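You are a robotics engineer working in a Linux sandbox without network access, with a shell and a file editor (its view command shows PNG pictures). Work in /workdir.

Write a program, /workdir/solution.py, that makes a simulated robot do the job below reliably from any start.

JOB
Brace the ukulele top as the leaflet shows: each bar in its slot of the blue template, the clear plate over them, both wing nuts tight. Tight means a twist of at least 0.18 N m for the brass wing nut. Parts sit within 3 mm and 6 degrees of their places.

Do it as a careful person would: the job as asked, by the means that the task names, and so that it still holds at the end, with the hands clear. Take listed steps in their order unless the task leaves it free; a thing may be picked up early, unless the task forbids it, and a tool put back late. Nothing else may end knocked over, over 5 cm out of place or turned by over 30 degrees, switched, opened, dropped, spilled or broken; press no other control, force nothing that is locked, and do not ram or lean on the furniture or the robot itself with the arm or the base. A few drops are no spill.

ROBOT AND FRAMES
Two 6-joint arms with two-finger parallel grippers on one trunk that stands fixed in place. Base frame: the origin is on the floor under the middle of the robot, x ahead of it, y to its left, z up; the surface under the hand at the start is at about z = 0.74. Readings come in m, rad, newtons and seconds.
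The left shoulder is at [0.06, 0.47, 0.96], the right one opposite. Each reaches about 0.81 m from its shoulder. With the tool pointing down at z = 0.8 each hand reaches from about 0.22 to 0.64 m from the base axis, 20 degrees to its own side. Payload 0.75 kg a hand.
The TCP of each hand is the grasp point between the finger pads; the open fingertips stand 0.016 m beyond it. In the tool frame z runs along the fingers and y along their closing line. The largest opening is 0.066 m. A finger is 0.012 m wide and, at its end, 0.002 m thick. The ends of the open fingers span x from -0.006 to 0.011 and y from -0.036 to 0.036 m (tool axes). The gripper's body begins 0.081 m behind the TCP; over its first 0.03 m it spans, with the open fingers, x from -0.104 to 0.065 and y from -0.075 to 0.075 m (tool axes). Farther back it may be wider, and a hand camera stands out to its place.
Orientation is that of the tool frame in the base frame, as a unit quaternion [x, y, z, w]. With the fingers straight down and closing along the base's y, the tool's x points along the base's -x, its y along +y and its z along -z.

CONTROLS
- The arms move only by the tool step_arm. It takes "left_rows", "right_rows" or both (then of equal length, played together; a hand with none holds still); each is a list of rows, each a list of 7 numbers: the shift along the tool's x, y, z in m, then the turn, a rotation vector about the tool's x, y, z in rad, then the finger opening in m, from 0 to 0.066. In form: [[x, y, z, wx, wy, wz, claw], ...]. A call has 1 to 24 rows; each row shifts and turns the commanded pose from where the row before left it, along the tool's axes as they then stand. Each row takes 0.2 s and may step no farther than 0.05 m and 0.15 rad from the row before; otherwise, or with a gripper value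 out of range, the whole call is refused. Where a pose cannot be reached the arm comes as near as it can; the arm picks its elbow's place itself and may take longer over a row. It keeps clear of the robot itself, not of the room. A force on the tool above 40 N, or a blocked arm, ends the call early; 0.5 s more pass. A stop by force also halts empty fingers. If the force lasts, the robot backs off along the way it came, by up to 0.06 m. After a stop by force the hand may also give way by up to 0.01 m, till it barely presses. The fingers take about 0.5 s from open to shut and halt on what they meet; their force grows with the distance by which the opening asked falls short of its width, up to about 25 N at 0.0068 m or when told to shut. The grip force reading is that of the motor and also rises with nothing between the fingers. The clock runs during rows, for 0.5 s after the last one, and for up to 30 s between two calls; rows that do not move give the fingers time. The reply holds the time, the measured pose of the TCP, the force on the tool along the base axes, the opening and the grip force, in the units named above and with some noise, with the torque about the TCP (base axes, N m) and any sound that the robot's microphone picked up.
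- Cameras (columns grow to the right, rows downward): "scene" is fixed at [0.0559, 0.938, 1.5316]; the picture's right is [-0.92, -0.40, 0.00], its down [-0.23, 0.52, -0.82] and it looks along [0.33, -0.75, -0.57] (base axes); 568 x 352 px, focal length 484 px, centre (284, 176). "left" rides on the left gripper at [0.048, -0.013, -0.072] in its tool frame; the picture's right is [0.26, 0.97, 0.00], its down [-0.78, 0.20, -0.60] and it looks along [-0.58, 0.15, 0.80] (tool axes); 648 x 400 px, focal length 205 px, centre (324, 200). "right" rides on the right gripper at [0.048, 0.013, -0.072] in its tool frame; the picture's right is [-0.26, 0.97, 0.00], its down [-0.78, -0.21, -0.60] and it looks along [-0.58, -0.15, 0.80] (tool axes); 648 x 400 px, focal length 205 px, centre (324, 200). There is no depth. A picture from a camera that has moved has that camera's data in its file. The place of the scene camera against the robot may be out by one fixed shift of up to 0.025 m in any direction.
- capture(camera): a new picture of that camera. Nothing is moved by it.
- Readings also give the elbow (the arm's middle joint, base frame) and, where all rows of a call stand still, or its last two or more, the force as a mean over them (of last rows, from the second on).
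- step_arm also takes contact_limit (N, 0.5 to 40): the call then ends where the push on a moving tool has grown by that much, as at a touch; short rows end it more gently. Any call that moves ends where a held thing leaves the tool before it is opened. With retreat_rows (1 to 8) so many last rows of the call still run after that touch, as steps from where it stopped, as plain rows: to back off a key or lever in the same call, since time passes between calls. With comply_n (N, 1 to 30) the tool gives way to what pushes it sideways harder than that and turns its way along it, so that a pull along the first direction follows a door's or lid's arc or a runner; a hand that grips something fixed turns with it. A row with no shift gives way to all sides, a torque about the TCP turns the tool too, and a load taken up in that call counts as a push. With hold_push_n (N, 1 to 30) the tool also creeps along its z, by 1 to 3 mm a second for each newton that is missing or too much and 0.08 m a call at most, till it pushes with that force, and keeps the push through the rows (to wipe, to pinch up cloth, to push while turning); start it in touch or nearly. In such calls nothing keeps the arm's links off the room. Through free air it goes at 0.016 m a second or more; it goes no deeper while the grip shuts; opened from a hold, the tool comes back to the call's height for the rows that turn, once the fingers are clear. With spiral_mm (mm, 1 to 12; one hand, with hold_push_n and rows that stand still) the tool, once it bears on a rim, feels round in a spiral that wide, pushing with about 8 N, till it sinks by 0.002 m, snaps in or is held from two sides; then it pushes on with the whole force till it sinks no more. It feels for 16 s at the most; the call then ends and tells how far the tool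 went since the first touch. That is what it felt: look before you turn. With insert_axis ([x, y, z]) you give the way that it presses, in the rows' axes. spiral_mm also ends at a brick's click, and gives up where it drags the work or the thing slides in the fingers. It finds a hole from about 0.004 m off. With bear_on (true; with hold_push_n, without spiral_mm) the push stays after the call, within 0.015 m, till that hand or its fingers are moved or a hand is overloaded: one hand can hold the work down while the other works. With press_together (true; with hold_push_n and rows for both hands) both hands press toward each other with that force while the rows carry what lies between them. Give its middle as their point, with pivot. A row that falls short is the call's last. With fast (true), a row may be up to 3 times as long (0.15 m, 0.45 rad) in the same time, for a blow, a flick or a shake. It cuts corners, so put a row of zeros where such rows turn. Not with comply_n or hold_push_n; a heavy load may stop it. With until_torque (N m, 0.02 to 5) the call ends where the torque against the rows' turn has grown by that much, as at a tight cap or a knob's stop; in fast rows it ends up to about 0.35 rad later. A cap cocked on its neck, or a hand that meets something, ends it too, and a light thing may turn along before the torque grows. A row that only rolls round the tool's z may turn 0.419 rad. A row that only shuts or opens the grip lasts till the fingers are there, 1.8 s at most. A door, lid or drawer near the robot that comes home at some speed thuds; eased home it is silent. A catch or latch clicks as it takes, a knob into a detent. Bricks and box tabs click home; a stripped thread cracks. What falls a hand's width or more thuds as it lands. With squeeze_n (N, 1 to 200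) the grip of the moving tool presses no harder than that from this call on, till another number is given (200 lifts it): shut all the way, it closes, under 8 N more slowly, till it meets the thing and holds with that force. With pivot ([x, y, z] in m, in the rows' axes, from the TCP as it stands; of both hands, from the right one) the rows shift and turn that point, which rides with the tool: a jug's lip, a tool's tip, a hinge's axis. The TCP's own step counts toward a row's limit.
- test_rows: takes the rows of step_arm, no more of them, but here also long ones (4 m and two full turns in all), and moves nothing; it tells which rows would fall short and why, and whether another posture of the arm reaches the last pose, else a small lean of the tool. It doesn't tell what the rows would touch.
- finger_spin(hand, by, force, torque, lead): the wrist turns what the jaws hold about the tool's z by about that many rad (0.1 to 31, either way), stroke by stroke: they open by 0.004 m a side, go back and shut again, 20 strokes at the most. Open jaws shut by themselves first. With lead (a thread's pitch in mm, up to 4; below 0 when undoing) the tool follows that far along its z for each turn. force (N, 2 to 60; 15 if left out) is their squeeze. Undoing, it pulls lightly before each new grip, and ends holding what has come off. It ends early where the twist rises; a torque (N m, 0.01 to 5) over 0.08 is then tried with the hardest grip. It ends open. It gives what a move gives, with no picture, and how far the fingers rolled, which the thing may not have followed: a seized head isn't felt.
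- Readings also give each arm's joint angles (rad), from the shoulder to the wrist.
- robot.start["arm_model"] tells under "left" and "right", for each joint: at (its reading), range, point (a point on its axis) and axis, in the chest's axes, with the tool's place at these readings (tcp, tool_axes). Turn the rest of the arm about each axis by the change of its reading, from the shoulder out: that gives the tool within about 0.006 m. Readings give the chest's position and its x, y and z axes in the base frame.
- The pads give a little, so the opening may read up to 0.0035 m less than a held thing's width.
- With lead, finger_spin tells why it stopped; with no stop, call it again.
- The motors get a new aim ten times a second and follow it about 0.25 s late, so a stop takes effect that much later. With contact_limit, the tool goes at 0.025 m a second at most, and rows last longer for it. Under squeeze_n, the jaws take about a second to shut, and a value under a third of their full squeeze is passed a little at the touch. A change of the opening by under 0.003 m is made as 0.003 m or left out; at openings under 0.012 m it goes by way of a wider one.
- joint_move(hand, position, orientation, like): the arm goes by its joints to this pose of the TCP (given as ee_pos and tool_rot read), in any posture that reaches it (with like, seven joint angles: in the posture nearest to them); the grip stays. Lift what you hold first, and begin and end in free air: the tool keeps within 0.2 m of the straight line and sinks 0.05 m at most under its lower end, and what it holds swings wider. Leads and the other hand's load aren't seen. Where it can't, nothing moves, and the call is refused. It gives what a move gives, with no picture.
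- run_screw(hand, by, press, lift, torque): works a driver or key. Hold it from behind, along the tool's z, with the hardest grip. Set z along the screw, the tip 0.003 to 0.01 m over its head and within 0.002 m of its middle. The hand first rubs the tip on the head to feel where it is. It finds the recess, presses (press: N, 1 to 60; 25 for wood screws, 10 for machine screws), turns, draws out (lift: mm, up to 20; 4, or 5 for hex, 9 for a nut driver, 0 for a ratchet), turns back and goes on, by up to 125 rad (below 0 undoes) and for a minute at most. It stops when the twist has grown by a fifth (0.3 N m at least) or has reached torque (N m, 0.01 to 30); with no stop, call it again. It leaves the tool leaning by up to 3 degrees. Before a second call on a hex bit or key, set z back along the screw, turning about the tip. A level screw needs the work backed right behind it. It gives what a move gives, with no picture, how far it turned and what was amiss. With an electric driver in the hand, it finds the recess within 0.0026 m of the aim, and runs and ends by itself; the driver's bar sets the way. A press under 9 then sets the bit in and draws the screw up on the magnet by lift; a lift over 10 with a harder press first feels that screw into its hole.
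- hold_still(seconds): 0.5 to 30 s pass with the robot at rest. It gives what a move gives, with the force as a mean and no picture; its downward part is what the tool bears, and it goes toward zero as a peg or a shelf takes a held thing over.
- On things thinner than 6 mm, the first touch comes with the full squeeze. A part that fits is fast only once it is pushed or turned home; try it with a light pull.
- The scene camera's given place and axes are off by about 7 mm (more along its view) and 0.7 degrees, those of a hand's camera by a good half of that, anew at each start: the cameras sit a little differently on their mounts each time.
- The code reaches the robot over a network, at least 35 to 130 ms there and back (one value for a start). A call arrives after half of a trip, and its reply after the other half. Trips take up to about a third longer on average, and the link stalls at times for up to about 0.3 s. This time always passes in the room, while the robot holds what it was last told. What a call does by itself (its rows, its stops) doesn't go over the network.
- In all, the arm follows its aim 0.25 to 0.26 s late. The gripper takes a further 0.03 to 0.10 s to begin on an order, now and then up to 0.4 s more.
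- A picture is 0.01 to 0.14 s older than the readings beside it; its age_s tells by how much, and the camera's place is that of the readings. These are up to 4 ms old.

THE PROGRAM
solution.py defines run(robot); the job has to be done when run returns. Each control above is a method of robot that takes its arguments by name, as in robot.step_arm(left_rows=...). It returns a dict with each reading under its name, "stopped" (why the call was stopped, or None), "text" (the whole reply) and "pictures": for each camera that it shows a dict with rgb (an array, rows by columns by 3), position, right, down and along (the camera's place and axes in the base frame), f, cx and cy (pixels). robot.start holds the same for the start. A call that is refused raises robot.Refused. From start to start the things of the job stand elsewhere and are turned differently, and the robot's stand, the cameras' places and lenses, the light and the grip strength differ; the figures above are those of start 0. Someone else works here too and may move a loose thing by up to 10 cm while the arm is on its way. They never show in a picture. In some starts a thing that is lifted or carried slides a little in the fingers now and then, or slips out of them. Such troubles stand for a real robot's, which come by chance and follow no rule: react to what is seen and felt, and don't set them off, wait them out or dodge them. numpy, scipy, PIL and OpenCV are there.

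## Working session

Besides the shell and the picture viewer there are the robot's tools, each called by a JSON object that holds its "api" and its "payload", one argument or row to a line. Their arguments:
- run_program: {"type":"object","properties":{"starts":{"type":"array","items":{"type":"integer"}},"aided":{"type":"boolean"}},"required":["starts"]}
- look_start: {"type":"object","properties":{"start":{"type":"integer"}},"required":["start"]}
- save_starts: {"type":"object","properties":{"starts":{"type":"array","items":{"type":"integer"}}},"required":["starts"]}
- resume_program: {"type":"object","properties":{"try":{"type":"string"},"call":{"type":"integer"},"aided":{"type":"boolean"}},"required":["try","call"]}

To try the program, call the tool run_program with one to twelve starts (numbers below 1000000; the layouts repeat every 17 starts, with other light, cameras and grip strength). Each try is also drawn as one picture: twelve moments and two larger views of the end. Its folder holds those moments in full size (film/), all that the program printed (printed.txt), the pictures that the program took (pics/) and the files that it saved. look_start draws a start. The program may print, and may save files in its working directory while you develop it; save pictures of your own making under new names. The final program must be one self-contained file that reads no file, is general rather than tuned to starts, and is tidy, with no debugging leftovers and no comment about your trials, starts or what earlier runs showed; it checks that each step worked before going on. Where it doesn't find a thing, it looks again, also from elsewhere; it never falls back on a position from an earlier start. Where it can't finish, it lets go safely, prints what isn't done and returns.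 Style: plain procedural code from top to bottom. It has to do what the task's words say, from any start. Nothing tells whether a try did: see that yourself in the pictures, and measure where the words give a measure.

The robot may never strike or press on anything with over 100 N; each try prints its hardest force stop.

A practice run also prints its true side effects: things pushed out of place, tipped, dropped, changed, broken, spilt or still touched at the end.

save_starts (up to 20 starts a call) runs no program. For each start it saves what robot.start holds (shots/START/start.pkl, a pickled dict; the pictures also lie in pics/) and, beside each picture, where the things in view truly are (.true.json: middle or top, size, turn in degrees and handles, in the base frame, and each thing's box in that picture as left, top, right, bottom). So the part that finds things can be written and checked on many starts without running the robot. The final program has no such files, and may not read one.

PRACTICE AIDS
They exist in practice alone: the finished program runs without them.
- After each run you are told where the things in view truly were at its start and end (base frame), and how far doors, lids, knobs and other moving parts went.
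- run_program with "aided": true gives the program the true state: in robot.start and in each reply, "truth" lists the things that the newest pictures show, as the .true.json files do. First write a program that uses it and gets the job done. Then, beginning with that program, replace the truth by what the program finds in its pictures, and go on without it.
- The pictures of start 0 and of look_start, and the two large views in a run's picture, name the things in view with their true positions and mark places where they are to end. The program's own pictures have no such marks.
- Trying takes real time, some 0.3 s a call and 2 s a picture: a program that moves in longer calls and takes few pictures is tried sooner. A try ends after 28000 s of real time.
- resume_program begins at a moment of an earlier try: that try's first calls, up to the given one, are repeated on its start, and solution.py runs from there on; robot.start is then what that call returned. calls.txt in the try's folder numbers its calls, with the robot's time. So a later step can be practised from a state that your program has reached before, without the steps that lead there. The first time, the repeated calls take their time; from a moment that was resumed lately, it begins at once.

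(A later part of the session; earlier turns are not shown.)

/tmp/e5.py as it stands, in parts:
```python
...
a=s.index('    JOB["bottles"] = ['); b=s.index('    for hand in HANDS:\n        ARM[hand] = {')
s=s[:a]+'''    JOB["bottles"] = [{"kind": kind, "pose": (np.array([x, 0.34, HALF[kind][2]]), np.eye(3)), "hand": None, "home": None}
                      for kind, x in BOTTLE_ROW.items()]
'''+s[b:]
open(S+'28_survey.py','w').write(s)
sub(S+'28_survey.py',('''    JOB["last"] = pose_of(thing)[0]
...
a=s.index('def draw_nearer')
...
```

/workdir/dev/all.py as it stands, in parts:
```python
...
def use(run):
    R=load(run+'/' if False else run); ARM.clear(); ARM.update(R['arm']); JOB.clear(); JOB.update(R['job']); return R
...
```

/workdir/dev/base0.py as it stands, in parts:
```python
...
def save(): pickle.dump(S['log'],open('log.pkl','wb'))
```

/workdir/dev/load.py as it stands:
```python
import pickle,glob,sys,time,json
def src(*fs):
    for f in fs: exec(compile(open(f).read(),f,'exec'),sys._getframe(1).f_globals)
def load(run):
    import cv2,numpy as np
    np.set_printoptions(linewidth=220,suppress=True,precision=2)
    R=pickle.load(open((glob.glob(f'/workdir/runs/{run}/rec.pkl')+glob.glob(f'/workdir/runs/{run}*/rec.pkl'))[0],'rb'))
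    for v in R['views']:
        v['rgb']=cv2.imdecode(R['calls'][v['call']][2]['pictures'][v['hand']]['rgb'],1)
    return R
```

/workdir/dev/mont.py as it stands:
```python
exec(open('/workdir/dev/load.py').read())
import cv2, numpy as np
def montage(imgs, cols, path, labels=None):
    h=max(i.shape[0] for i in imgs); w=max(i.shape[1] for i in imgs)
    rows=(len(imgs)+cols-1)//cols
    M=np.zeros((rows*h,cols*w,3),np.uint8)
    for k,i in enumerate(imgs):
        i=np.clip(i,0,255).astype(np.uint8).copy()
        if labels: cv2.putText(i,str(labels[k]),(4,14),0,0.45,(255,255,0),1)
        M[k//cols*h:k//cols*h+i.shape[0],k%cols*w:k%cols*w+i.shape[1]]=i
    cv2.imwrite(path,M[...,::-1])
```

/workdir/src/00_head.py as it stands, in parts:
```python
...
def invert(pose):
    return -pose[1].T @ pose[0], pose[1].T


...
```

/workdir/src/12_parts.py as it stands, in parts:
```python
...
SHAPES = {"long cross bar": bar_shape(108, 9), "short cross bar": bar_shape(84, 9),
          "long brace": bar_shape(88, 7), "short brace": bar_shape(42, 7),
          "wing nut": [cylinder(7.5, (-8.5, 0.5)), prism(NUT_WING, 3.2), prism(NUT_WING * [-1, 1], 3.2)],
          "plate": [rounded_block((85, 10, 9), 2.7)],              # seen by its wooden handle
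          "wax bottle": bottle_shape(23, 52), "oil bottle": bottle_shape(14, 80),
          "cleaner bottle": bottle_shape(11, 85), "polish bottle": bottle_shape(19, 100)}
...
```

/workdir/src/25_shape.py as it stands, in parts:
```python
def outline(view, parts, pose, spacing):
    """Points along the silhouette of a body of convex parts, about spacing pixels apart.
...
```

```bash
cd /workdir && cat dev/all.py && cat dev/hook.py && cat src/25_shape.py
```

```text
import os
os.environ['OMP_NUM_THREADS']='1'; os.environ['OPENBLAS_NUM_THREADS']='1'
exec(open('/workdir/dev/mont.py').read())
src(*sorted(glob.glob('/workdir/src/[0-8]*.py')))
def log(*a): print(*a)
def use(run):
    R=load(run+'/' if False else run); ARM.clear(); ARM.update(R['arm']); JOB.clear(); JOB.update(R['job']); return R
def surv(s):
    V,a,j,T=pickle.load(open(f'/workdir/dev/s{s}.pkl','rb')); ARM.clear(); ARM.update(a); JOB.clear(); JOB.update(j)
    for v in V: v['rgb']=v['rgb'].astype(np.float32); v['clear']=clear_of_fingers(v)
    return V,T
def draw(v,parts,pose,k=4,r=None,pts=None,col=(0,255,0)):
    P,px,n=outline(v,parts,pose,2); c=px.mean(0); r=r or int(np.abs(px-c).max()+12)
    M=np.array([[k,0,k*(r-c[0])],[0,k,k*(r-c[1])]]); im=cv2.warpAffine(v['rgb'],M,(2*r*k,2*r*k),flags=cv2.INTER_CUBIC)
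    for p in px: cv2.circle(im,tuple(np.round(M@[*p,1]).astype(int)),1,col,-1)
    for p in (pts if pts is not None else []): cv2.circle(im,tuple(np.round(M@[*p,1]).astype(int)),1,(255,0,255),-1)
    return im


# ---- dev hooks
import pickle, time, traceback, base64, zlib
DEV = {"views": [], "calls": [], "log": open("log.txt", "w"), "truth": None, "clock": 0, "seen": {}, "marks": {}, "base": 0}
np.set_printoptions(linewidth=200, suppress=True, precision=2)
def log(*a):
    print(f"[{DEV['base'] + len(DEV['calls'])} {DEV['clock']:.0f}s]", *[round(float(x), 3) if isinstance(x, float) else x for x in a], file=DEV["log"], flush=True)
def mark(name=""):
    n = DEV["base"] + len(DEV["calls"])
    DEV["marks"][n] = pickle.dumps((n, ARM, {k: v for k, v in JOB.items() if k != "robot"}, DEV.get("origin"), DEV["seen"]))
    log("MARK", name)
def resumed(robot):
    if not STATE: return False
    n, a, j, DEV["origin"], DEV["seen"] = pickle.loads(zlib.decompress(base64.b64decode(STATE)))
    ARM.update(a); JOB.update(j); JOB["robot"] = robot; DEV["base"] = n
    return True
def truths(t):
    for x in t or []:
        if "size" in x and x["name"] == "bracing jig" and DEV.get("origin") is None: DEV["origin"] = np.array([*x["centre"][:2], 0.74])
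    return [x for x in t or [] if "size" in x]
def true_near(kind, p):
    name = {"wing nut": "brass wing nut", "plate": "clear clamping plate"}.get(kind, kind)
    c = [(np.array(x["centre"]) - DEV["origin"], x["yaw"], x["tilt"]) for x in DEV["truth"] or [] if x["name"] == name]
    if not c: return None
    c = min(c, key=lambda x: norm(x[0] - p))
    return f"({c[0][0]*1000:.0f},{c[0][1]*1000:.0f},{c[0][2]*1000:.0f} y{c[1]:.0f} T{c[2]})"
def show(pose):
    a = pose[1]
    return f"({pose[0][0]*1000:.1f},{pose[0][1]*1000:.1f},{pose[0][2]*1000:.1f} y{np.degrees(np.arctan2(a[1,0],a[0,0])):.1f} p{np.degrees(np.arcsin(a[2,0])):.1f} r{np.degrees(np.arctan2(a[2,1],a[2,2])):.1f})"
class Rec:
    def __init__(s, r): s.r = r; s.start = r.start; s.Refused = r.Refused; DEV["truth"] = truths(r.start.get("truth"))
    def __getattr__(s, n):
        def f(**k):
            try: o = getattr(s.r, n)(**k)
            except s.Refused as e:
                log("REFUSED", n, e); raise
            if o.get("truth") is not None: DEV["truth"] = truths(o["truth"])
            DEV["clock"] = o.get("clock", DEV["clock"])
            d = dict(o)
            d["pictures"] = {c: {**p, "rgb": cv2.imencode(".png", p["rgb"])[1]} for c, p in d["pictures"].items()} if n == "capture" else None
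            DEV["calls"].append((n, k, d))
            if o.get("stopped"): log("STOPPED", n, o["stopped"])
            extra = [l for l in o.get("text", "").split("\n") if not l.startswith(("clock", "left_", "right_", "chest", "left joints", "right joints"))]
            if extra and n != "capture": log("TEXT", n, " | ".join(extra)[:500])
            return o
        return f
_look = look
def look(hand):
    v = _look(hand)
    DEV["views"].append({**{a: b for a, b in v.items() if a in ("hand", "f", "q", "centre", "gap", "camera")}, "call": len(DEV["calls"]) - 1, "n": DEV["base"] + len(DEV["calls"]), "tag": DEV.get("tag"),
                         "tools": {h: tool(h) for h in HANDS}, "gaps": {h: ARM[h]["gap"] for h in HANDS}, "mount": camera_mount(hand), "truth": DEV["truth"],
                         "things": [dict(t) for t in JOB["things"]], "place": JOB["place"], "filled": list(JOB["filled"])})
    return v
_run = run
def run(robot):
    t = time.time()
    try: _run(Rec(robot))
    except Exception:
        log(traceback.format_exc()); print(traceback.format_exc()[-400:])
    mark("end")
    log("real time", time.time() - t, "cpu", time.process_time(), "MB", __import__("resource").getrusage(0).ru_maxrss / 1e3)
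    pickle.dump({"start": robot.start, "calls": DEV["calls"], "views": DEV["views"], "arm": ARM, "job": {k: v for k, v in JOB.items() if k != "robot"}, "marks": DEV["marks"], "origin": DEV.get("origin")}, open("rec.pkl", "wb"))
def outline(view, parts, pose, spacing):
    """Points along the silhouette of a body of convex parts, about spacing pixels apart.
    Returns them with their pixels and their outward normals in the picture."""
    hulls = []
    for part in parts:
        corners = carry(pose, part)
        pixels = project(view, corners)
        order = cv2.convexHull(pixels.astype(np.float32), returnPoints=False)[:, 0]
        sides = np.roll(pixels[order], -1, 0) - pixels[order]
        hulls.append((corners[order], pixels[order], norm(sides), unit(sides[:, ::-1] * [1, -1])))
    found = []
    for number, (corners, _, lengths, normals) in enumerate(hulls):
        ends = np.cumsum(np.minimum(lengths, 400))
        steps = np.arange(spacing / 2, ends[-1], spacing)
        side = np.searchsorted(ends, steps)
        back = (ends[side] - steps) / np.minimum(lengths[side], 400)
        points = np.roll(corners, -1, 0)[side] * (1 - back[:, None]) + corners[side] * back[:, None]
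        pixels, free = project(view, points), np.ones(len(side), bool)
        for other, (_, starts, _, walls) in enumerate(hulls):
            if other != number:
                free &= (pixels @ walls.T - (starts * walls).sum(1)).max(1) > 0.5
        found.append(np.c_[points, pixels, normals[side]][free])
    found = np.vstack(found)
    return found[:, :3], found[:, 3:5], found[:, 5:]


def outline_weights(parts, pose, points):
    """Weights that make each end of a body count as much as its middle."""
    along = (points - pose[0]) @ pose[1][:, 0]
    group = np.digitize(along, np.array([-1, 1]) * abs(max(part[:, 0].max() for part in parts) - 13 * MM))
    return 1 / (np.bincount(group)[group] + 2.0)


def fit_body(views, parts, pose, tint, spans, spread, slack=0.6 * MM, spacing=2.5):
    """Fit a body's silhouette to the edges in some views. spread is how far its pose may be out,
    as a matrix or along each axis; slack how far each camera may be.
    Returns the pose, the share of the outline in sight that agrees, and the information matrix."""
    start, count = pose, len(views)
    stiffness = np.eye(6 + 2 * count)
    stiffness[:6, :6] = np.linalg.inv(spread) if np.ndim(spread) == 2 else np.diag(1 / np.square(spread))
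    stiffness[6:, 6:] /= (slack * views[0]["f"] / norm(pose[0] - views[0]["camera"][0]) + 1e-3) ** 2
    shifts = np.zeros(2 * count)
    for span in spans:
        found = [np.zeros((0, 11 + 2 * count))]
        for number, view in enumerate(views):
            points, pixels, normals = outline(view, parts, pose, spacing)
            pixels = pixels + shifts[2 * number:2 * number + 2]
            use = sample(view["clear"], pixels) > 0.99
            if use.any():
                points, pixels, normals = points[use], pixels[use], normals[use]
                edges, merit = find_edges(view, pixels, normals, np.tile(tint, (len(pixels), 1)), span)
                jacobian = np.c_[edge_jacobian(view, points, normals, pose[0]), np.zeros((len(points), 2 * count))]
                jacobian[:, 6 + 2 * number:8 + 2 * number] = normals
                found.append(np.c_[points, merit, ((pixels - edges) * normals).sum(1), jacobian])
        found = np.vstack(found)
        points, merit, misses, rows = found[:, :3], found[:, 3], found[:, 4], found[:, 5:]
        if (merit > 0.15).sum() < 8:
            return start, 0.0, np.zeros((6, 6))
        trust = np.clip((merit - 0.1) / 0.35, 0, 1)
        step, information = robust_step(rows, misses, max(0.4, span / 5), stiffness, np.r_[difference(start, pose), -shifts], trust)
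        weights = outline_weights(parts, pose, points)
        pose, shifts = nudged(pose, step[:6]), shifts + step[6:]
    return pose, (trust * np.exp(-((misses + rows @ step) / 0.9) ** 2)) @ weights / weights.sum(), information[:6, :6]


def smoothed(view):
    return cv2.GaussianBlur(np.float32(view["rgb"]), (0, 0), 1.0)


def edge_maps(view, tint):
    """The picture's edges, as vectors at twice their angle, and its tint."""
    smooth, ones = smoothed(view), np.ones(3, np.float32)
    down, right = np.gradient(smooth, axis=(0, 1))
    double = (right ** 2 - down ** 2) @ ones, 2 * (right * down) @ ones
    slope = np.sqrt(np.hypot(*double))
    gain = 1 / (slope * (slope + 0.06 * np.sqrt(smooth ** 2 @ ones) + 2.5) + 1e-6)
    return np.dstack([part * gain for part in double]), tones(smooth) @ np.float32(tint)


def search_body(views, parts, poses, tint, shifts):
    """Try each pose at each shift. Returns (score, pose) for each pose's best shift, best first."""
    maps, results = [edge_maps(view, tint) for view in views], []
    for pose in poses:
        total, seen = 0.0, 1e-9
        for view, (edges, shade) in zip(views, maps):
            points, _, normals = outline(view, parts, pose, 3.5)
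            pixels = project(view, points + shifts[:, None])
            clear, weights = sample(view["clear"], pixels), outline_weights(parts, pose, points)
            double = np.c_[normals[:, 0] ** 2 - normals[:, 1] ** 2, 2 * normals.prod(1)]
            gate = tint_gate(sample(shade, pixels + 3 * normals) - sample(shade, pixels - 2 * normals))
            total = total + ((sample(edges, pixels) * double).sum(2) * gate * clear) @ weights
            seen = seen + (0.8 * clear + 0.2) @ weights
        best = np.argmax(total / seen)
        results.append(((total / seen)[best], shifted(pose, shifts[best])))
    return sorted(results, key=lambda result: -result[0])


def level_shifts(reach, step):
    axis = np.arange(-reach, reach + step / 2, step)
    return level_grid(axis, axis, 0.0).reshape(-1, 3)


def mask_of(view, parts, pose, margin):
    """1 where these convex parts cover the picture, or come within margin pixels of it."""
    mask = np.zeros(view["rgb"].shape[:2], np.uint8)
    for part in parts:
        corners = carry(pose, part)
        if ((corners - view["camera"][0]) @ view["camera"][1][:, 2]).min() > 0:
            pixels = np.clip(project(view, corners), -20000, 20000)
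            cv2.fillConvexPoly(mask, cv2.convexHull(np.round(pixels).astype(np.int32)), 1)
    return cv2.dilate(mask, cv2.getStructuringElement(cv2.MORPH_ELLIPSE, (2 * margin + 1,) * 2))


def clear_of_fingers(view):
    own = {**view, "camera": camera_mount(view["hand"])}
    clear = 1 - mask_of(own, both_fingers([FINGER_END] + FINGER_ROOT, view["gap"]), HERE, 2)
    clear[:3] = clear[-3:] = clear[:, :3] = clear[:, -3:] = 0
    return clear


def find_fingertips(hand, views):
    """Tell from the fingertips' outline where the camera truly sits on the gripper."""
    arm = ARM[hand]
    mount, ends = arm["mount"], both_fingers([FINGER_END], views[0]["gap"])
    view = {**views[0], "rgb": np.max([view["rgb"] for view in views], 0), "camera": mount}
    points, _, normals = outline(view, ends, HERE, 2)
    points, normals = points[points[:, 2] > -0.01], normals[points[:, 2] > -0.01]
    light = np.log(view["rgb"].sum(2) + 40.0)
    slopes = np.dstack([ndimage.gaussian_filter(light, 1.5, order=order) for order in ((0, 1), (1, 0))])
    slopes /= norm(slopes)[..., None] + 0.06
    axis = np.arange(-13.5, 14, 1.5) * MM
    shifts = np.stack(np.meshgrid(axis, axis, axis), -1).reshape(-1, 3)
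    shift = shifts[(sample(slopes, project(view, points + shifts[:, None])) * normals).sum((1, 2)).argmax()]
    view["clear"] = mask_of(view, [points], (shift, np.eye(3)), 6)
    pose, share, information = fit_body([view], [end - mount[0] for end in ends], (mount[0] + shift, np.eye(3)),
                                           [0.33, 0.33, 0.33, 0], (4, 3, 2, 2), PRIOR[MOUNT], slack=0, spacing=2)
    if share > 0.4:
        seen = compose((mount[0], np.eye(3)), compose(invert(pose), mount))
        spread = 4 * np.linalg.inv(information + np.diag(1 / (9 * PRIOR[MOUNT] ** 2))) + np.diag([0.2 * MM] * 3 + [0] * 3) ** 2
        arm["tips"] = [(seen, np.linalg.cholesky(np.linalg.inv(spread)).T)]
    return share
```

```bash
cd /workdir && cat dev/mont.py; cat > dev/t50.py <<'EOF'
exec(open('/workdir/dev/all.py').read())
run=sys.argv[1]; ns=[int(a) for a in sys.argv[2:]]
R=use(run)
ims=[]
for v in R['views']:
    if v['n'] in ns:
        im=v['rgb'].copy().astype(np.uint8)
        t=[t for t in v['things'] if t['kind']=='plate'][0]
        if t['hand']==v['hand']:
            own={**v,'camera':v['mount']}
            P,px,n=outline(own,SHAPES['plate'],invert(t['grip']),4)
            for p in px: cv2.circle(im,tuple(np.round(p).astype(int)),1,(0,255,0),-1)
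        ims.append(im)
from PIL import Image
Image.fromarray(np.vstack([np.hstack(ims[i:i+2]) for i in range(0,len(ims)//2*2,2)])).save('v/a.png')
EOF
python3 dev/t50.py 020_start54 307 317 322 333 341 349 2>&1 | tail -5
```

```text
exec(open('/workdir/dev/load.py').read())
import cv2, numpy as np
def montage(imgs, cols, path, labels=None):
    h=max(i.shape[0] for i in imgs); w=max(i.shape[1] for i in imgs)
    rows=(len(imgs)+cols-1)//cols
    M=np.zeros((rows*h,cols*w,3),np.uint8)
    for k,i in enumerate(imgs):
        i=np.clip(i,0,255).astype(np.uint8).copy()
        if labels: cv2.putText(i,str(labels[k]),(4,14),0,0.45,(255,255,0),1)
        M[k//cols*h:k//cols*h+i.shape[0],k%cols*w:k%cols*w+i.shape[1]]=i
    cv2.imwrite(path,M[...,::-1])
```

View /workdir/v/a.png

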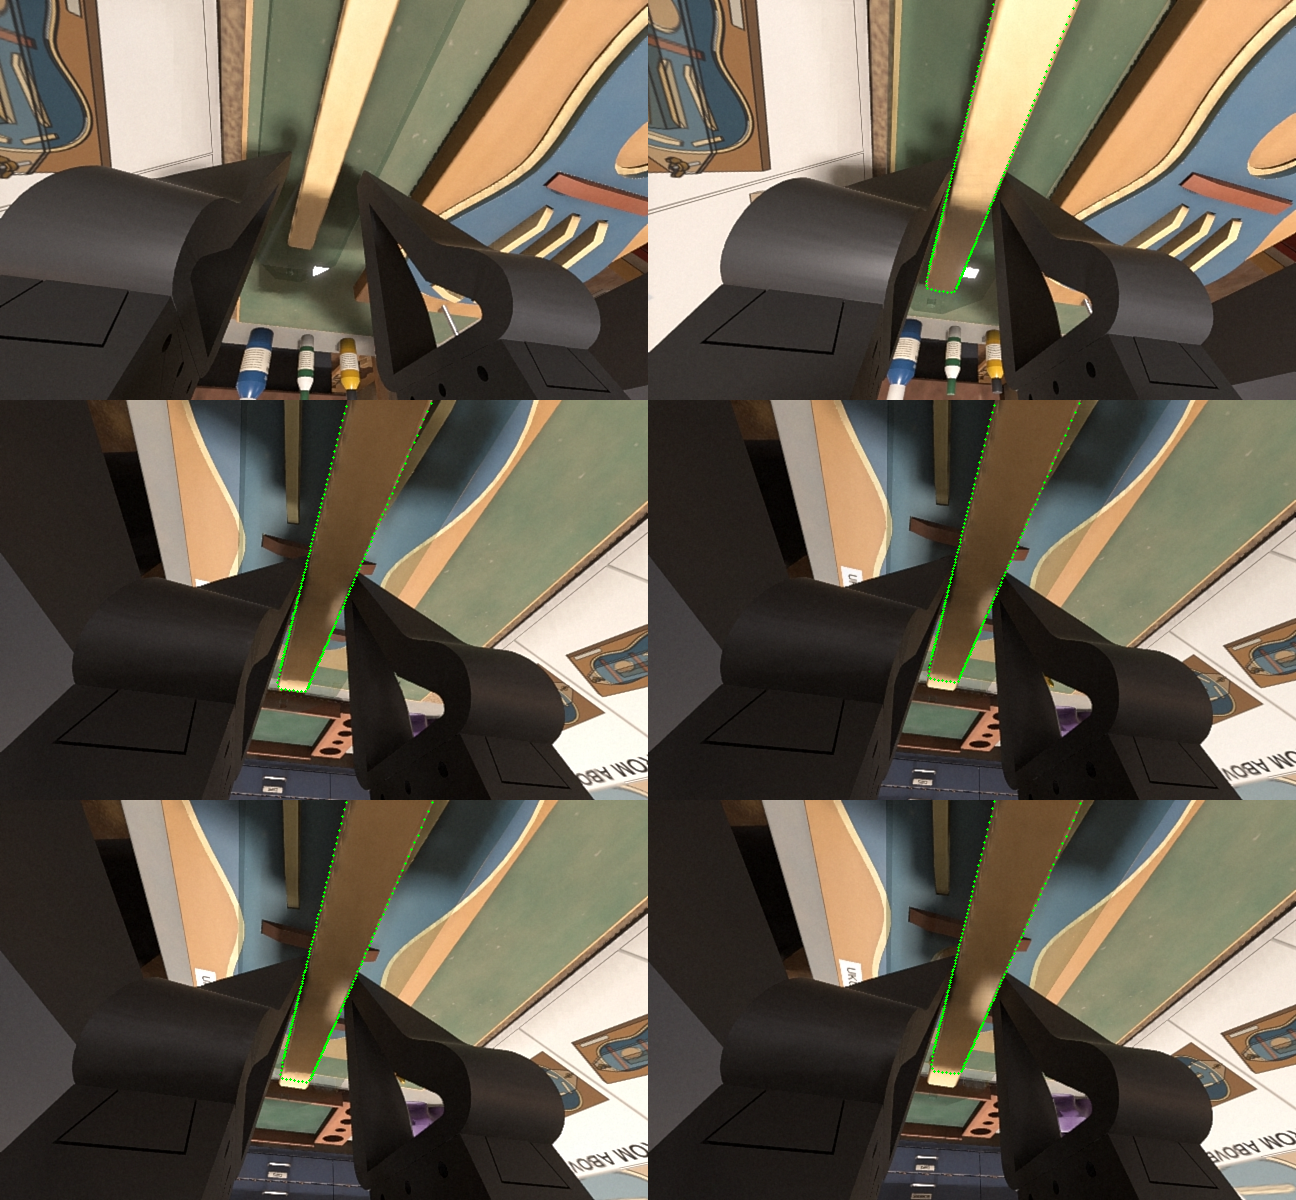

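```bash
cd /workdir && for s in 67 60; do echo == $s; grep -v -E "calib|candidate|stops so far|stroke|twist" runs/020_start$s/log.txt | awk '/bars checked/{f=1} f' | grep -v -E "down (3.5|2.3|1.1|-0.1|-1.3)" | cut -c1-170 | head -48; done
```

```text
== 67
[560 1233s] MARK bars checked
[560 1233s] STEP plate
[564 1239s] study plate (175.2,-0.9,25.6 y90.1 p-0.1 r0.8) 0.91 (175,0,20 y-90 T0)
[564 1239s] plan plate 5.378 left (4.5,3.0,16.1 y-10.8 p-26.0 r156.5) 41.122 6.218
[566 1245s] refine plate (174.1,10.6,27.8 y88.6 p-2.7 r1.4) 0.818 [-1.07 11.56  2.16] (175,0,20 y-90 T0)
[572 1255s] gap plate 22.0 [-1.2   0.75 -0.54] [ 3.2 -1.   4.5]
[576 1260s]   slid? 0.576 [ -9.32  -1.13   6.99  60.92  28.77 -24.72]
[576 1260s] grip plate 0.426 [  1.26  -1.18  -2.15  56.91 -22.65 -17.89] (176.6,14.8,67.3 y88.1 p-3.4 r-16.3) (179,1,59 y-91 T13)
[576 1260s] held plate 0.39
[578 1266s]   slid? 0.686 [-9.91  0.08  8.43  8.68 37.2  -2.54]
[578 1266s] grip plate 0.659 [ 6.1   0.35 -2.46 15.6  -9.79 -5.93] (-2.8,10.4,94.0 y90.4 p-0.2 r1.0) (-2,-10,86 y-90 T3)
[578 1266s] aim (-1.3,-0.9,-0.8 y0.4 p0.1 r0.1) (-1,0,37 y-90 T0)
[578 1266s] MARK aimed
[588 1281s]   down -2.5 [1.64 0.72 1.47] [-1.2  1.3  1. ] 0.74
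[589 1282s]   down -3.7 [1.53 0.65 1.49] [-1.5  0.9  1.9] 0.972
[590 1283s]   down -4.9 [1.51 0.58 2.26] [-1.1  0.8  2.2] 1.302
[591 1284s]   down -7.0 [1.91 0.77 1.31] [-1.5  1.6  1.1] 0.71
[592 1286s]   down -9.0 [1.68 0.34 1.71] [-1.9  1.5  2.5] 1.195
[593 1286s]   tipped -7.0 (2,-23,70 y-90 T7)
[596 1290s]   slid? 0.423 [-11.44   0.11   4.04  29.04 -12.35 -20.78]
[596 1290s] grip plate 0.456 [  0.78  -0.09  -1.    14.15 -23.6  -11.06] (0.6,1.3,100.1 y90.6 p-1.7 r1.0) (3,-20,92 y-89 T4)
[596 1290s] aim (-1.1,-0.8,-0.7 y0.4 p0.1 r0.1) (-1,0,37 y-90 T0)
[596 1290s] MARK aimed
[606 1305s]   down -2.5 [ 0.38  0.31 -0.46] [-0.9  0.8  1.7] 0.271
[607 1306s]   down -3.7 [ 0.27  0.48 -0.63] [-2.   1.3  1. ] 0.039
[608 1307s]   down -4.9 [ 0.56  0.53 -0.43] [-0.8  0.3  1.8] 0.306
[609 1308s]   down -7.0 [0.94 0.42 1.13] [-1.2  0.9  4.4] 1.478
[610 1310s]   down -9.0 [1.07 0.41 3.  ] [-3.4  4.1  6.5] 2.626
[613 1313s]   slid? 0.533 [ -14.62    0.36    9.37  -48.49 -134.15   10.82]
[613 1313s] grip plate 0.526 [ -1.83  -0.16   3.86  18.88 -24.66 -29.69] (-0.1,-1.1,87.1 y92.1 p-0.8 r2.5) (2,-21,83 y-89 T6)
[613 1313s] aim (-1.0,-1.0,-0.9 y0.4 p0.1 r-0.0) (-1,0,37 y-90 T0)
[613 1313s] MARK aimed
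[622 1326s]   down -2.5 [0.68 0.41 1.15] [ 1.5 -0.8  0.8] 0.582
[623 1327s]   down -3.7 [0.8  0.58 0.61] [-1.2  1.2  0.5] 0.328
[624 1328s]   down -4.9 [0.77 0.37 1.27] [-0.8  1.7  0.1] 0.448
[625 1329s]   down -7.0 [0.92 0.13 0.89] [-0.7  1.   0.3] 0.372
[626 1331s]   down -9.0 [ 1.4  -0.54  2.37] [-0.1  1.1  1.9] 1.264
[627 1331s]   tipped -1.5 (2,-20,72 y-91 T8)
[630 1334s]   slid? 0.569 [ 10.01   0.54  -1.34 -76.73  47.85  11.88]
[630 1334s] grip plate 0.61 [  1.3    0.69   1.   -94.    49.69  17.  ] (-0.4,1.0,95.7 y91.5 p2.7 r-5.1) (1,-19,92 y-91 T6)
[630 1334s] aim (-1.1,-1.0,-0.9 y0.4 p0.1 r0.0) (-1,0,37 y-90 T0)
[630 1334s] MARK aimed
[637 1344s]   down -2.5 [-0.04  1.1  -0.81] [ 1.2 -0.6 -0.1] -0.294
[638 1345s]   down -3.7 [ 0.17  0.99 -0.1 ] [ 0.8 -0.7  0.5] 0.093
[639 1346s]   down -4.9 [ 0.44  1.16 -0.23] [-0.5 -0.1  0.1] -0.05
[640 1347s]   down -7.0 [ 0.44  1.19 -0.79] [-0.3  0.7  0.2] -0.215
[641 1348s]   down -9.0 [ 0.36  0.78 -0.77] [-0.4  0.2  0.6] -0.108
[642 1348s]   tipped 0.5 (-1,-21,70 y-91 T5)
== 60
[330 676s] MARK bars checked
[330 676s] STEP plate
[334 682s] study plate (176.0,-0.8,26.1 y90.1 p-0.1 r0.5) 0.789 (175,0,20 y-90 T0)
[334 682s] plan plate 4.305 left (30.7,1.3,10.2 y170.4 p33.8 r-163.1) 39.761 9.982
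[336 688s] refine plate (175.6,-1.3,24.6 y90.1 p-0.6 r-1.3) 0.623 [-0.39 -0.44 -1.46] (175,0,20 y-90 T0)
[344 702s] gap plate 22.4 [-1.91  0.74 -2.05] [-10.    4.8   5. ]
[348 706s] grip plate 0.837 [ 0.12 -0.03  0.95 -6.39 -8.75  4.68] (177.4,0.5,59.9 y90.1 p0.7 r-14.9) (177,2,56 y-90 T12)
[348 706s] held plate 1.059
[351 713s]   slid? 0.534 [ 1.81 -0.47 -1.7  14.91 15.67 -0.24]
[351 713s] grip plate 0.571 [ -0.23   0.27   0.39   2.84 -25.18   4.53] (-3.8,0.6,97.7 y90.4 p1.8 r0.0) (-4,1,96 y-89 T3)
[351 713s] aim (-1.6,-0.1,-0.9 y0.3 p-0.1 r-0.0) (-2,0,37 y-90 T0)
[351 713s] MARK aimed
[359 723s]   down -2.5 [ 0.54  0.92 -1.37] [0.2 1.7 0.2] -0.407
[360 724s]   down -3.7 [ 0.68  1.03 -0.8 ] [-1.9  0.4  0.9] -0.042
[361 725s]   down -4.9 [ 0.93  0.66 -0.67] [-0.8  1.7  1.9] 0.253
[362 727s]   down -7.0 [1.19 0.26 0.07] [0.5 1.1 1.4] 0.372
[363 728s]   down -9.0 [1.33 0.33 0.92] [-2.   1.3  1.3] 0.631
[364 728s]   tipped 0.0 (0,0,73 y-89 T3)
[372 743s] plate laid 0.673 [ 4.99  2.05 19.1 ] (2.3,1.7,70.4 y91.5 p-5.8 r1.5) (2,2,66 y-89 T6)
[372 743s] SETBACK plate the plate does not lie flat on the bars
[376 749s] study plate (2.4,1.1,70.7 y91.5 p-5.6 r2.3) 0.617 (2,2,66 y-89 T6)
[380 756s] study plate (2.5,1.3,71.5 y91.4 p-5.7 r1.5) 0.664 (2,2,66 y-89 T6)
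[380 756s] plan plate 0.735 left (-1.4,0.0,10.9 y0.0 p-7.0 r180.0) 36.0 15.0
[382 762s] refine plate (2.2,-2.3,70.3 y91.6 p-3.7 r0.7) 0.577 [-0.27 -3.63 -1.16] (2,2,66 y-89 T6)
[388 772s] gap plate 19.6 [-1.76  0.37  2.43] [ 5.3 -4.9  4.8]
[392 776s] grip plate 0.722 [  2.64  -0.16  -0.27   9.47 -39.18  -9.21] (3.0,0.5,113.2 y92.2 p-5.5 r1.1) (4,2,109 y-88 T6)
[392 776s] held plate 0.07
[394 778s] grip plate 0.722 [ -6.91  -0.05   0.19 -13.66  14.25   1.41] (-1.6,-5.1,96.9 y90.8 p1.0 r-0.5) (-1,3,92 y-89 T0)
[394 778s] aim (-1.6,-0.9,-0.8 y0.3 p-0.0 r-0.1) (-2,0,37 y-90 T0)
[394 778s] MARK aimed
[405 793s] grip plate 0.748 [ 1.51 -0.01 -0.21  0.3   6.98  1.58] (-2.0,2.0,96.9 y90.5 p0.5 r0.3) (-1,9,92 y-90 T1)
[405 793s] aim (-1.9,-1.1,-0.8 y0.2 p-0.0 r-0.1) (-2,0,37 y-90 T0)
[405 793s] MARK aimed
[414 804s] grip plate 0.762 [-11.66  -0.06   0.79 -12.77  16.25   2.11] (-3.2,-11.2,93.3 y90.2 p1.5 r-0.3) (-2,7,88 y-90 T1)
[414 804s] aim (-2.0,-1.3,-1.1 y0.2 p0.0 r-0.2) (-2,0,37 y-90 T0)
[414 804s] MARK aimed
[425 819s] grip plate 0.713 [ 0.13 -0.    0.33 -1.98 18.31  0.15] (-1.7,-0.2,93.8 y90.2 p1.5 r0.2) (-1,18,89 y-90 T2)
[425 819s] aim (-1.4,-1.6,-0.8 y0.3 p-0.0 r-0.1) (-2,0,37 y-90 T0)
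[425 819s] MARK aimed
[433 829s]   down -2.5 [0.09 0.3  2.16] [-2.9  2.1  1.7] 1.145
[434 830s]   down -3.7 [0.04 0.   1.98] [-3.6  2.3  3. ] 1.411
[435 831s]   down -4.9 [0.08 0.41 2.29] [-3.   1.5  2.7] 1.439
[436 832s]   down -7.0 [ 0.82 -0.29  2.14] [-0.9  1.9  2.5] 1.34
[437 833s]   down -9.0 [ 1.04 -0.22  3.07] [-1.7  0.8  3.1] 1.798
[438 833s]   tipped 4.5 (0,17,71 y-90 T4)
[441 837s]   slid? 0.574 [11.11 -0.12 -2.01 -4.98  6.36  2.65]
[441 837s] grip plate 0.529 [ -1.37  -0.4   -0.31 -26.61  -6.6   10.8 ] (-1.4,-0.8,95.4 y90.3 p0.2 r-1.1) (-1,18,89 y-90 T2)
[441 837s] aim (-1.6,-1.4,-0.7 y0.2 p-0.1 r-0.1) (-2,0,37 y-90 T0)
```

```bash
cd /workdir && for s in 62; do echo == $s; grep -v -E "calib|candidate|stops so far|stroke|twist" runs/020_start$s/log.txt | awk '/bars checked/{f=1} f' | grep -v -E "down (3.5|2.3|1.1|-0.1|-1.3)" | cut -c1-170 | head -40; done; cat src/28_survey.py
```

```text
== 62
[434 953s] MARK bars checked
[434 953s] STEP plate
[455 993s] study plate (174.8,-0.2,24.2 y90.2 p0.1 r0.0) 0.763 (175,0,20 y-90 T0)
[455 993s] plan plate 13.206 right (-66.7,1.5,14.1 y14.0 p24.5 r148.9) 36.109 3.709
[455 993s] plan plate 8.631 right (-66.7,1.5,14.1 y14.0 p24.5 r148.9) 36.109 3.709
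[458 1006s] refine plate (174.3,2.0,25.8 y89.9 p-1.4 r0.4) 0.905 [-0.49  2.21  1.59] (175,0,20 y-90 T0)
[466 1019s] gap plate 0.0 [-0.27 -6.07 -6.91] [-7.5 -3.5 10.9]
[468 1022s] SETBACK plate the fingers missed the plate
[474 1034s] study plate (177.6,1.6,24.1 y90.8 p-0.0 r0.5) 0.793 (178,2,20 y-89 T0)
[474 1034s] plan plate 16.333 right (-83.9,1.9,14.6 y10.2 p18.4 r150.3) 36.109 3.709
[474 1034s] plan plate 9.178 right (-85.5,1.6,14.1 y14.0 p24.5 r148.9) 36.109 3.709
[476 1048s] refine plate (177.1,2.3,25.1 y90.7 p-1.3 r0.8) 0.928 [-0.49  0.69  1.03] (178,2,20 y-89 T0)
[481 1055s] gap plate 0.0 [-1.2  -6.08 -7.09] [-11.3  -5.9  13.7]
[483 1058s] SETBACK plate the fingers missed the plate
[489 1070s] study plate (192.6,7.6,24.5 y93.6 p0.0 r-0.2) 0.807 (192,7,20 y-86 T0)
[489 1070s] plan plate 22.255 left (79.5,2.7,16.4 y-17.0 p-22.6 r141.6) 30.207 2.455
[489 1070s] plan plate 14.823 left (85.5,0.8,13.8 y163.0 p22.6 r-141.6) 30.207 2.455
[492 1084s] refine plate (192.2,6.7,26.4 y93.7 p0.3 r0.5) 0.939 [-0.31 -0.84  1.89] (192,7,20 y-86 T0)
[497 1091s] gap plate 0.0 [-2.32  4.9  -8.14] [ 4.3 -2.2 12.1]
[499 1095s] SETBACK plate the fingers missed the plate
[506 1111s] study plate (196.5,7.1,24.8 y91.4 p0.2 r0.2) 0.818 (196,7,20 y-89 T0)
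[506 1111s] plan plate inf
[506 1111s] plan plate inf
[506 1111s] SETBACK plate neither hand can get at the plate
[507 1118s] STEP right nut on
[511 1128s] study wing nut (32.5,-218.3,16.0 y21.0 p0.2 r-1.1) 0.833 (31,-217,15 y-160 T0)
[511 1128s] plan wing nut 1.409 right (1.4,0.0,11.2 y180.0 p-7.0 r180.0) 31.0 6.0
[513 1132s] refine wing nut (32.6,-218.1,16.3 y20.8 p0.7 r-0.1) 0.807 [0.18 0.23 0.75] (31,-217,15 y-160 T0)
[517 1138s] gap wing nut 14.0 [-0.14 -0.35 -0.22] [1.2 0.4 3.4]
[520 1141s] grip wing nut 0.886 [ 0.14 -0.11  0.8   1.92 -2.57  7.5 ] (33.2,-217.3,56.0 y20.6 p0.8 r-0.1) (31,-217,56 y-159 T0)
[520 1141s] held wing nut 0.036
[522 1143s] grip wing nut 0.839 [ 0.04 -0.09  0.01 -1.19  4.47  5.61] (-0.6,-142.8,92.7 y44.7 p-0.0 r0.2) (-1,-143,93 y-135 T0)
[522 1143s] aim (0.1,-1.2,-0.1 y-0.0 p-0.5 r-0.5) (0,0,37 y-90 T0)
[522 1143s] MARK aimed
[530 1153s]   down -2.5 [-0.35  0.   -0.08] [2.1 1.2 2.6] 0.624
[531 1154s]   down -3.7 [-0.45  0.09 -0.66] [-0.2 -0.3  2.4] 0.382
[532 1155s]   down -4.9 [-0.47  0.06 -1.  ] [1.  1.  1.3] -0.009
[533 1157s]   down -7.0 [-0.53  0.01 -0.92] [1.4 0.7 1.7] 0.119
[534 1158s]   down -9.0 [-0.41  0.03 -0.01] [2.2 0.9 2.7] 0.67
[540 1170s] nut seen 0.901 (0.4,-146.4,64.1 y45.5 p-0.3 r-0.6) (0,-146,65 y-134 T0)


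# ---------------------------------------------------------------- looking around

BAR_SIDE = [(-0.115, 0.25), (0.0, 0.26), (0.115, 0.26), (0.23, 0.29)]
NUT_SIDE = [(-0.05, -0.225), (0.15, -0.225)]
MIDDLE = [(-0.1, 0.07), (-0.1, -0.1), (0.03, 0.08), (0.03, -0.08), (0.17, 0.09), (0.17, -0.09)]


def gaze(hand, target, distance, heading, pitch=0.0, roll=0.0, ahead=0.3):
    """Tool pose from which the camera has the target in the free part of its picture."""
    axes = about_z(heading) @ about_y(pitch) @ about_x(roll) @ DOWN
    sight = unit(np.array([-ahead, 0.1 * SIDE[hand], 1.0]))
    return target - axes @ (distance * sight + camera_mount(hand)[0]), axes


def from_shoulder(hand, point):
    return point - carry(invert(JOB["jig"]), shoulder(hand))


def bearing(hand, point):
    offset = from_shoulder(hand, point)
    return np.arctan2(offset[1], offset[0])


def nearer_hand(point):
    return min(HANDS, key=lambda hand: norm(from_shoulder(hand, point)))


def look_at(hand, target, distance, heading, sight=-UP):
    """Look at a target, as nearly as reach and room allow along this line of sight and with the
    hand turned to this heading. Returns a list of the one view, or an empty one."""
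    park(OTHER[hand])
    options = []
    for swing in (0, -0.4, 0.4, -0.8, 0.8, -1.3, 1.3, -2, 2):
        for pitch in np.arange(-0.9, 0.76, 0.15):
            for roll in np.arange(-0.75, 0.76, 0.25):
                for farther in (0, 0.03, 0.07):
                    pose = gaze(hand, target, distance + farther, heading + swing, pitch, roll, 0.23)
                    seen = unit(target - carry(pose, ARM[hand]["mount"][0]))
                    options.append((norm(seen - sight) + 0.25 * abs(swing) + 5 * farther, pose))
    cloud, solids = hand_points(WIDE), obstacles(hand)
    for _, pose in sorted(options, key=lambda option: option[0]):
        if reachable(hand, pose, WIDE) and clearance(pose, cloud, solids) > 0.014:
            travel(hand, pose, WIDE)
            return [look(hand)]
    return []


def look_from_both_sides(hand, pose, distance=0.15, swing=0.0):
    """Two close views of a part, from either side of its length."""
    across = about_z(heading_of(pose) + swing)[:, 1]
    sights = [unit(0.65 * side * across - UP) for side in (1, -1)]
    return [view for sight in sights for view in look_at(hand, pose[0], distance, bearing(hand, pose[0]), sight)]


def scan(hand, spots, swing):
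    """Look down twice at each of those spots of the bench that are on this hand's side."""
    spots = [np.array([x, y, 0.01]) for x, y in spots]
    spots = [spot for spot in spots if nearer_hand(spot) == hand]
    return ([view for spot in spots for view in look_at(hand, spot, 0.21, swing - SIDE[hand] * np.pi / 2)]
            + [view for spot in spots[::-1] for view in look_at(hand, spot, 0.19, swing)])


def forget(thing):
    """Strike a part from the known things; the search for it will start where it was."""
    JOB["last"], thing["hand"] = pose_of(thing)[0], None
    JOB["things"] = [other for other in JOB["things"] if other is not thing]


def loose(kind):
    return [thing for thing in JOB["things"] if thing["kind"] == kind and not thing["done"]]


def next_part(kind):
    """The part of this kind to work on. If none is known, it is searched for, first where one
    was last, then over the whole bench, each time from other sides."""
    views, spots = [], BAR_SIDE + MIDDLE + NUT_SIDE
    for sweep, least in enumerate((0.6, 0.55, 0.42)):
        if loose(kind):
            break
        if sweep:
            JOB["things"] = [thing for thing in JOB["things"] if thing["done"] or thing["hand"] or thing["kind"] == "plate"]
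        nearest = [JOB["last"][:2]] + sorted(spots, key=lambda spot: norm(spot - JOB["last"][:2]))[:3]
        views += [view for hand in HANDS for view in scan(hand, spots if sweep else nearest, 0.7 * (sweep % 2) - 0.35 * sweep)]
        search_bench(views, least)
    if not loose(kind):
        JOB["barren"] = []
        raise Setback(f"no {kind} is to be seen")
    return max(loose(kind), key=lambda thing: (bool(thing["hand"]), thing["tries"] > 0, thing["pose"][1][2, 2] > 0.9, thing["share"]))


def study(hand, thing):
    """Make sure from close by that a part is there, and of how it lies."""
    kind, pose = thing["kind"], thing["pose"]
    views = look_from_both_sides(hand, pose, 0.2 if kind == "plate" else 0.15)
    for again in (False, True):
        if again:
            views += look_from_both_sides(hand, pose, 0.17, 0.9)
        near = [pose] + [guess for swing in (0, -0.25, 0.25)[:1 + 2 * again] for guess in guesses(kind, pose[0], heading_of(pose) + swing)]
        found, share = examine(views, kind, near, (16 if again else 8) * MM) if views else (pose, 0)
        log("study", kind, show(found), share, true_near(kind, found[0]))
        if share > (0.5 if again else 0.68):
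            thing.update(pose=grounded(kind, found), share=max(share, thing["share"]))
            return
    if not thing["tries"] and thing["share"] < 0.7:
        JOB["barren"].append(pose[0])
    forget(thing)
    raise Setback(f"the {kind} is not where it was seen")


# ---------------------------------------------------------------- getting ready

def begin(robot):
    JOB.clear()
    JOB.update(robot=robot, jig=(np.array([0.4, 0.0, 0.74]), np.eye(3)), place=HERE, filled=[], things=[], barren=[],
               last=np.zeros(3), chance=np.random.default_rng(0))
    JOB["bottles"] = [{"kind": kind, "pose": (np.array([x, 0.34, HALF[kind][2]]), np.eye(3)), "hand": None, "home": None}
                      for kind, x in BOTTLE_ROW.items()]
    for hand in HANDS:
        ARM[hand] = {"fit": np.zeros(len(PRIOR)), "sightings": [], "tips": [], "barred": [], "opening": WIDE, "trim": DROOP.copy()}
    note(robot.start)
    for hand in HANDS:
        take_over(hand)
        picture = robot.start["pictures"][hand]
        axes = Rotation.from_matrix(np.array([picture["right"], picture["down"], picture["along"]]).T).as_matrix()
        ARM[hand]["mount"] = compose(invert(ARM[hand]["command"]), (np.array(picture["position"]), axes))


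def locate_jig():
    """Find the jig roughly, from where the hands are or else from above the bench's middle."""
    guess = JOB["jig"]
    for hand, y in [(None, 0), ("left", 0.12), ("right", -0.12), ("left", -0.03), ("right", 0.03)]:
        if hand:
            park(OTHER[hand])
            travel(hand, gaze(hand, np.array([0, y, 0.03]), 0.33, 0.0, ahead=0.4))
        found = []
        for view in map(look, [hand] if hand else HANDS):
            read = compose(guess, view["camera"])
            found.append((search_jig(view, 0.25)[0], compose(read, invert(view["camera"]))))
        agree, pose = max(found, key=lambda sighting: sighting[0])
        log("jig", agree, show(pose))
        if agree >= 80:
            JOB["jig"] = np.r_[pose[0][:2], guess[0][2]], about_z(heading_of(pose))
            return
    raise Setback("the jig is not to be seen")


def square_up(hand):
    """Park a hand by a move that also tells exactly what pose the robot now commands."""
    park(hand)
    pose = rest_pose(hand)
    note(JOB["robot"].joint_move(hand=hand, position=pose[0].tolist(), orientation=[0.0, 1.0, 0.0, 0.0]))
    ARM[hand].update(command=pose, goal=inverse(hand, pose), way=np.zeros(6))


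def learn_arm(hand):
    """Look at the jig from postures far apart, and fit the arm's errors to what is seen."""
    park(OTHER[hand])
    arm, cloud, solids = ARM[hand], hand_points(WIDE), obstacles(hand)
    poses = [gaze(hand, 0.03 * UP, distance, bearing(hand, np.zeros(3)) + heading, pitch, roll)
             for distance in (0.19, 0.26) for heading in (-1.8, -0.9, 0, 0.9, 1.8)
             for pitch in (-0.4, 0, 0.35) for roll in (-0.45, 0, 0.45)]
    poses = [pose for pose in poses if reachable(hand, pose, WIDE) and clearance(pose, cloud, solids) > 0.04]
    spread = np.array([joints_for(hand, pose) for pose in poses]) * [4, 3, 2, 1.5, 1.5, 0.6]
    order = [int(np.argmin(norm(spread - spread.mean(0))))]
    while len(order) < 14:
        order.append(int(np.argmax(np.min([norm(spread - spread[i]) for i in order], 0))))
    views = []
    for i in sorted(order[:8], key=lambda i: spread[i, 5]) + order[8:]:
        travel(hand, poses[i])
        views.append(look(hand))
        find_fingertips(hand, views)
        calibrate(hand)
        views[-1].update(camera=camera_at(hand, arm["q"]), clear=clear_of_fingers(views[-1]))
        trial = dict(views[-1])
        agree, share, information = search_jig(trial, 0.06) if len(arm["sightings"]) < 5 else track_jig(trial, (8, 6, 4, 3, 2, 2), (0.01, 0.03))
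        log("calib", hand, agree, round(share, 2), difference(trial["camera"], views[-1]["camera"]) * 1000, len(arm["tips"]))
        if agree >= 100 and share > 0.35:
            doubt = 6 * np.linalg.inv(information) + np.diag(np.repeat([0.35 * MM, 0.06 * DEG], 3) ** 2)
            arm["sightings"].append((arm["q"], trial["camera"], np.linalg.cholesky(np.linalg.inv(doubt)).T))
            calibrate(hand)
        if len(arm["sightings"]) >= 8 and arm["tips"]:
            break
    if len(arm["sightings"]) < 5 or not arm["tips"]:
        raise Setback(f"the {hand} camera shows too little of the jig or of the fingers")
    for view in views:
        view["camera"] = camera_at(hand, view["q"])
    return views


def get_ready():
    """Find the jig, calibrate both arms on it, and find the parts."""
    if not any(ARM[hand]["sightings"] for hand in HANDS):
        locate_jig()
    for hand in HANDS:
        square_up(hand)
    views = []
    for hand in ("right", "left"):
        views += learn_arm(hand) + scan(hand, BAR_SIDE + NUT_SIDE, 0.0)
    search_bench(views, 0.55)
```

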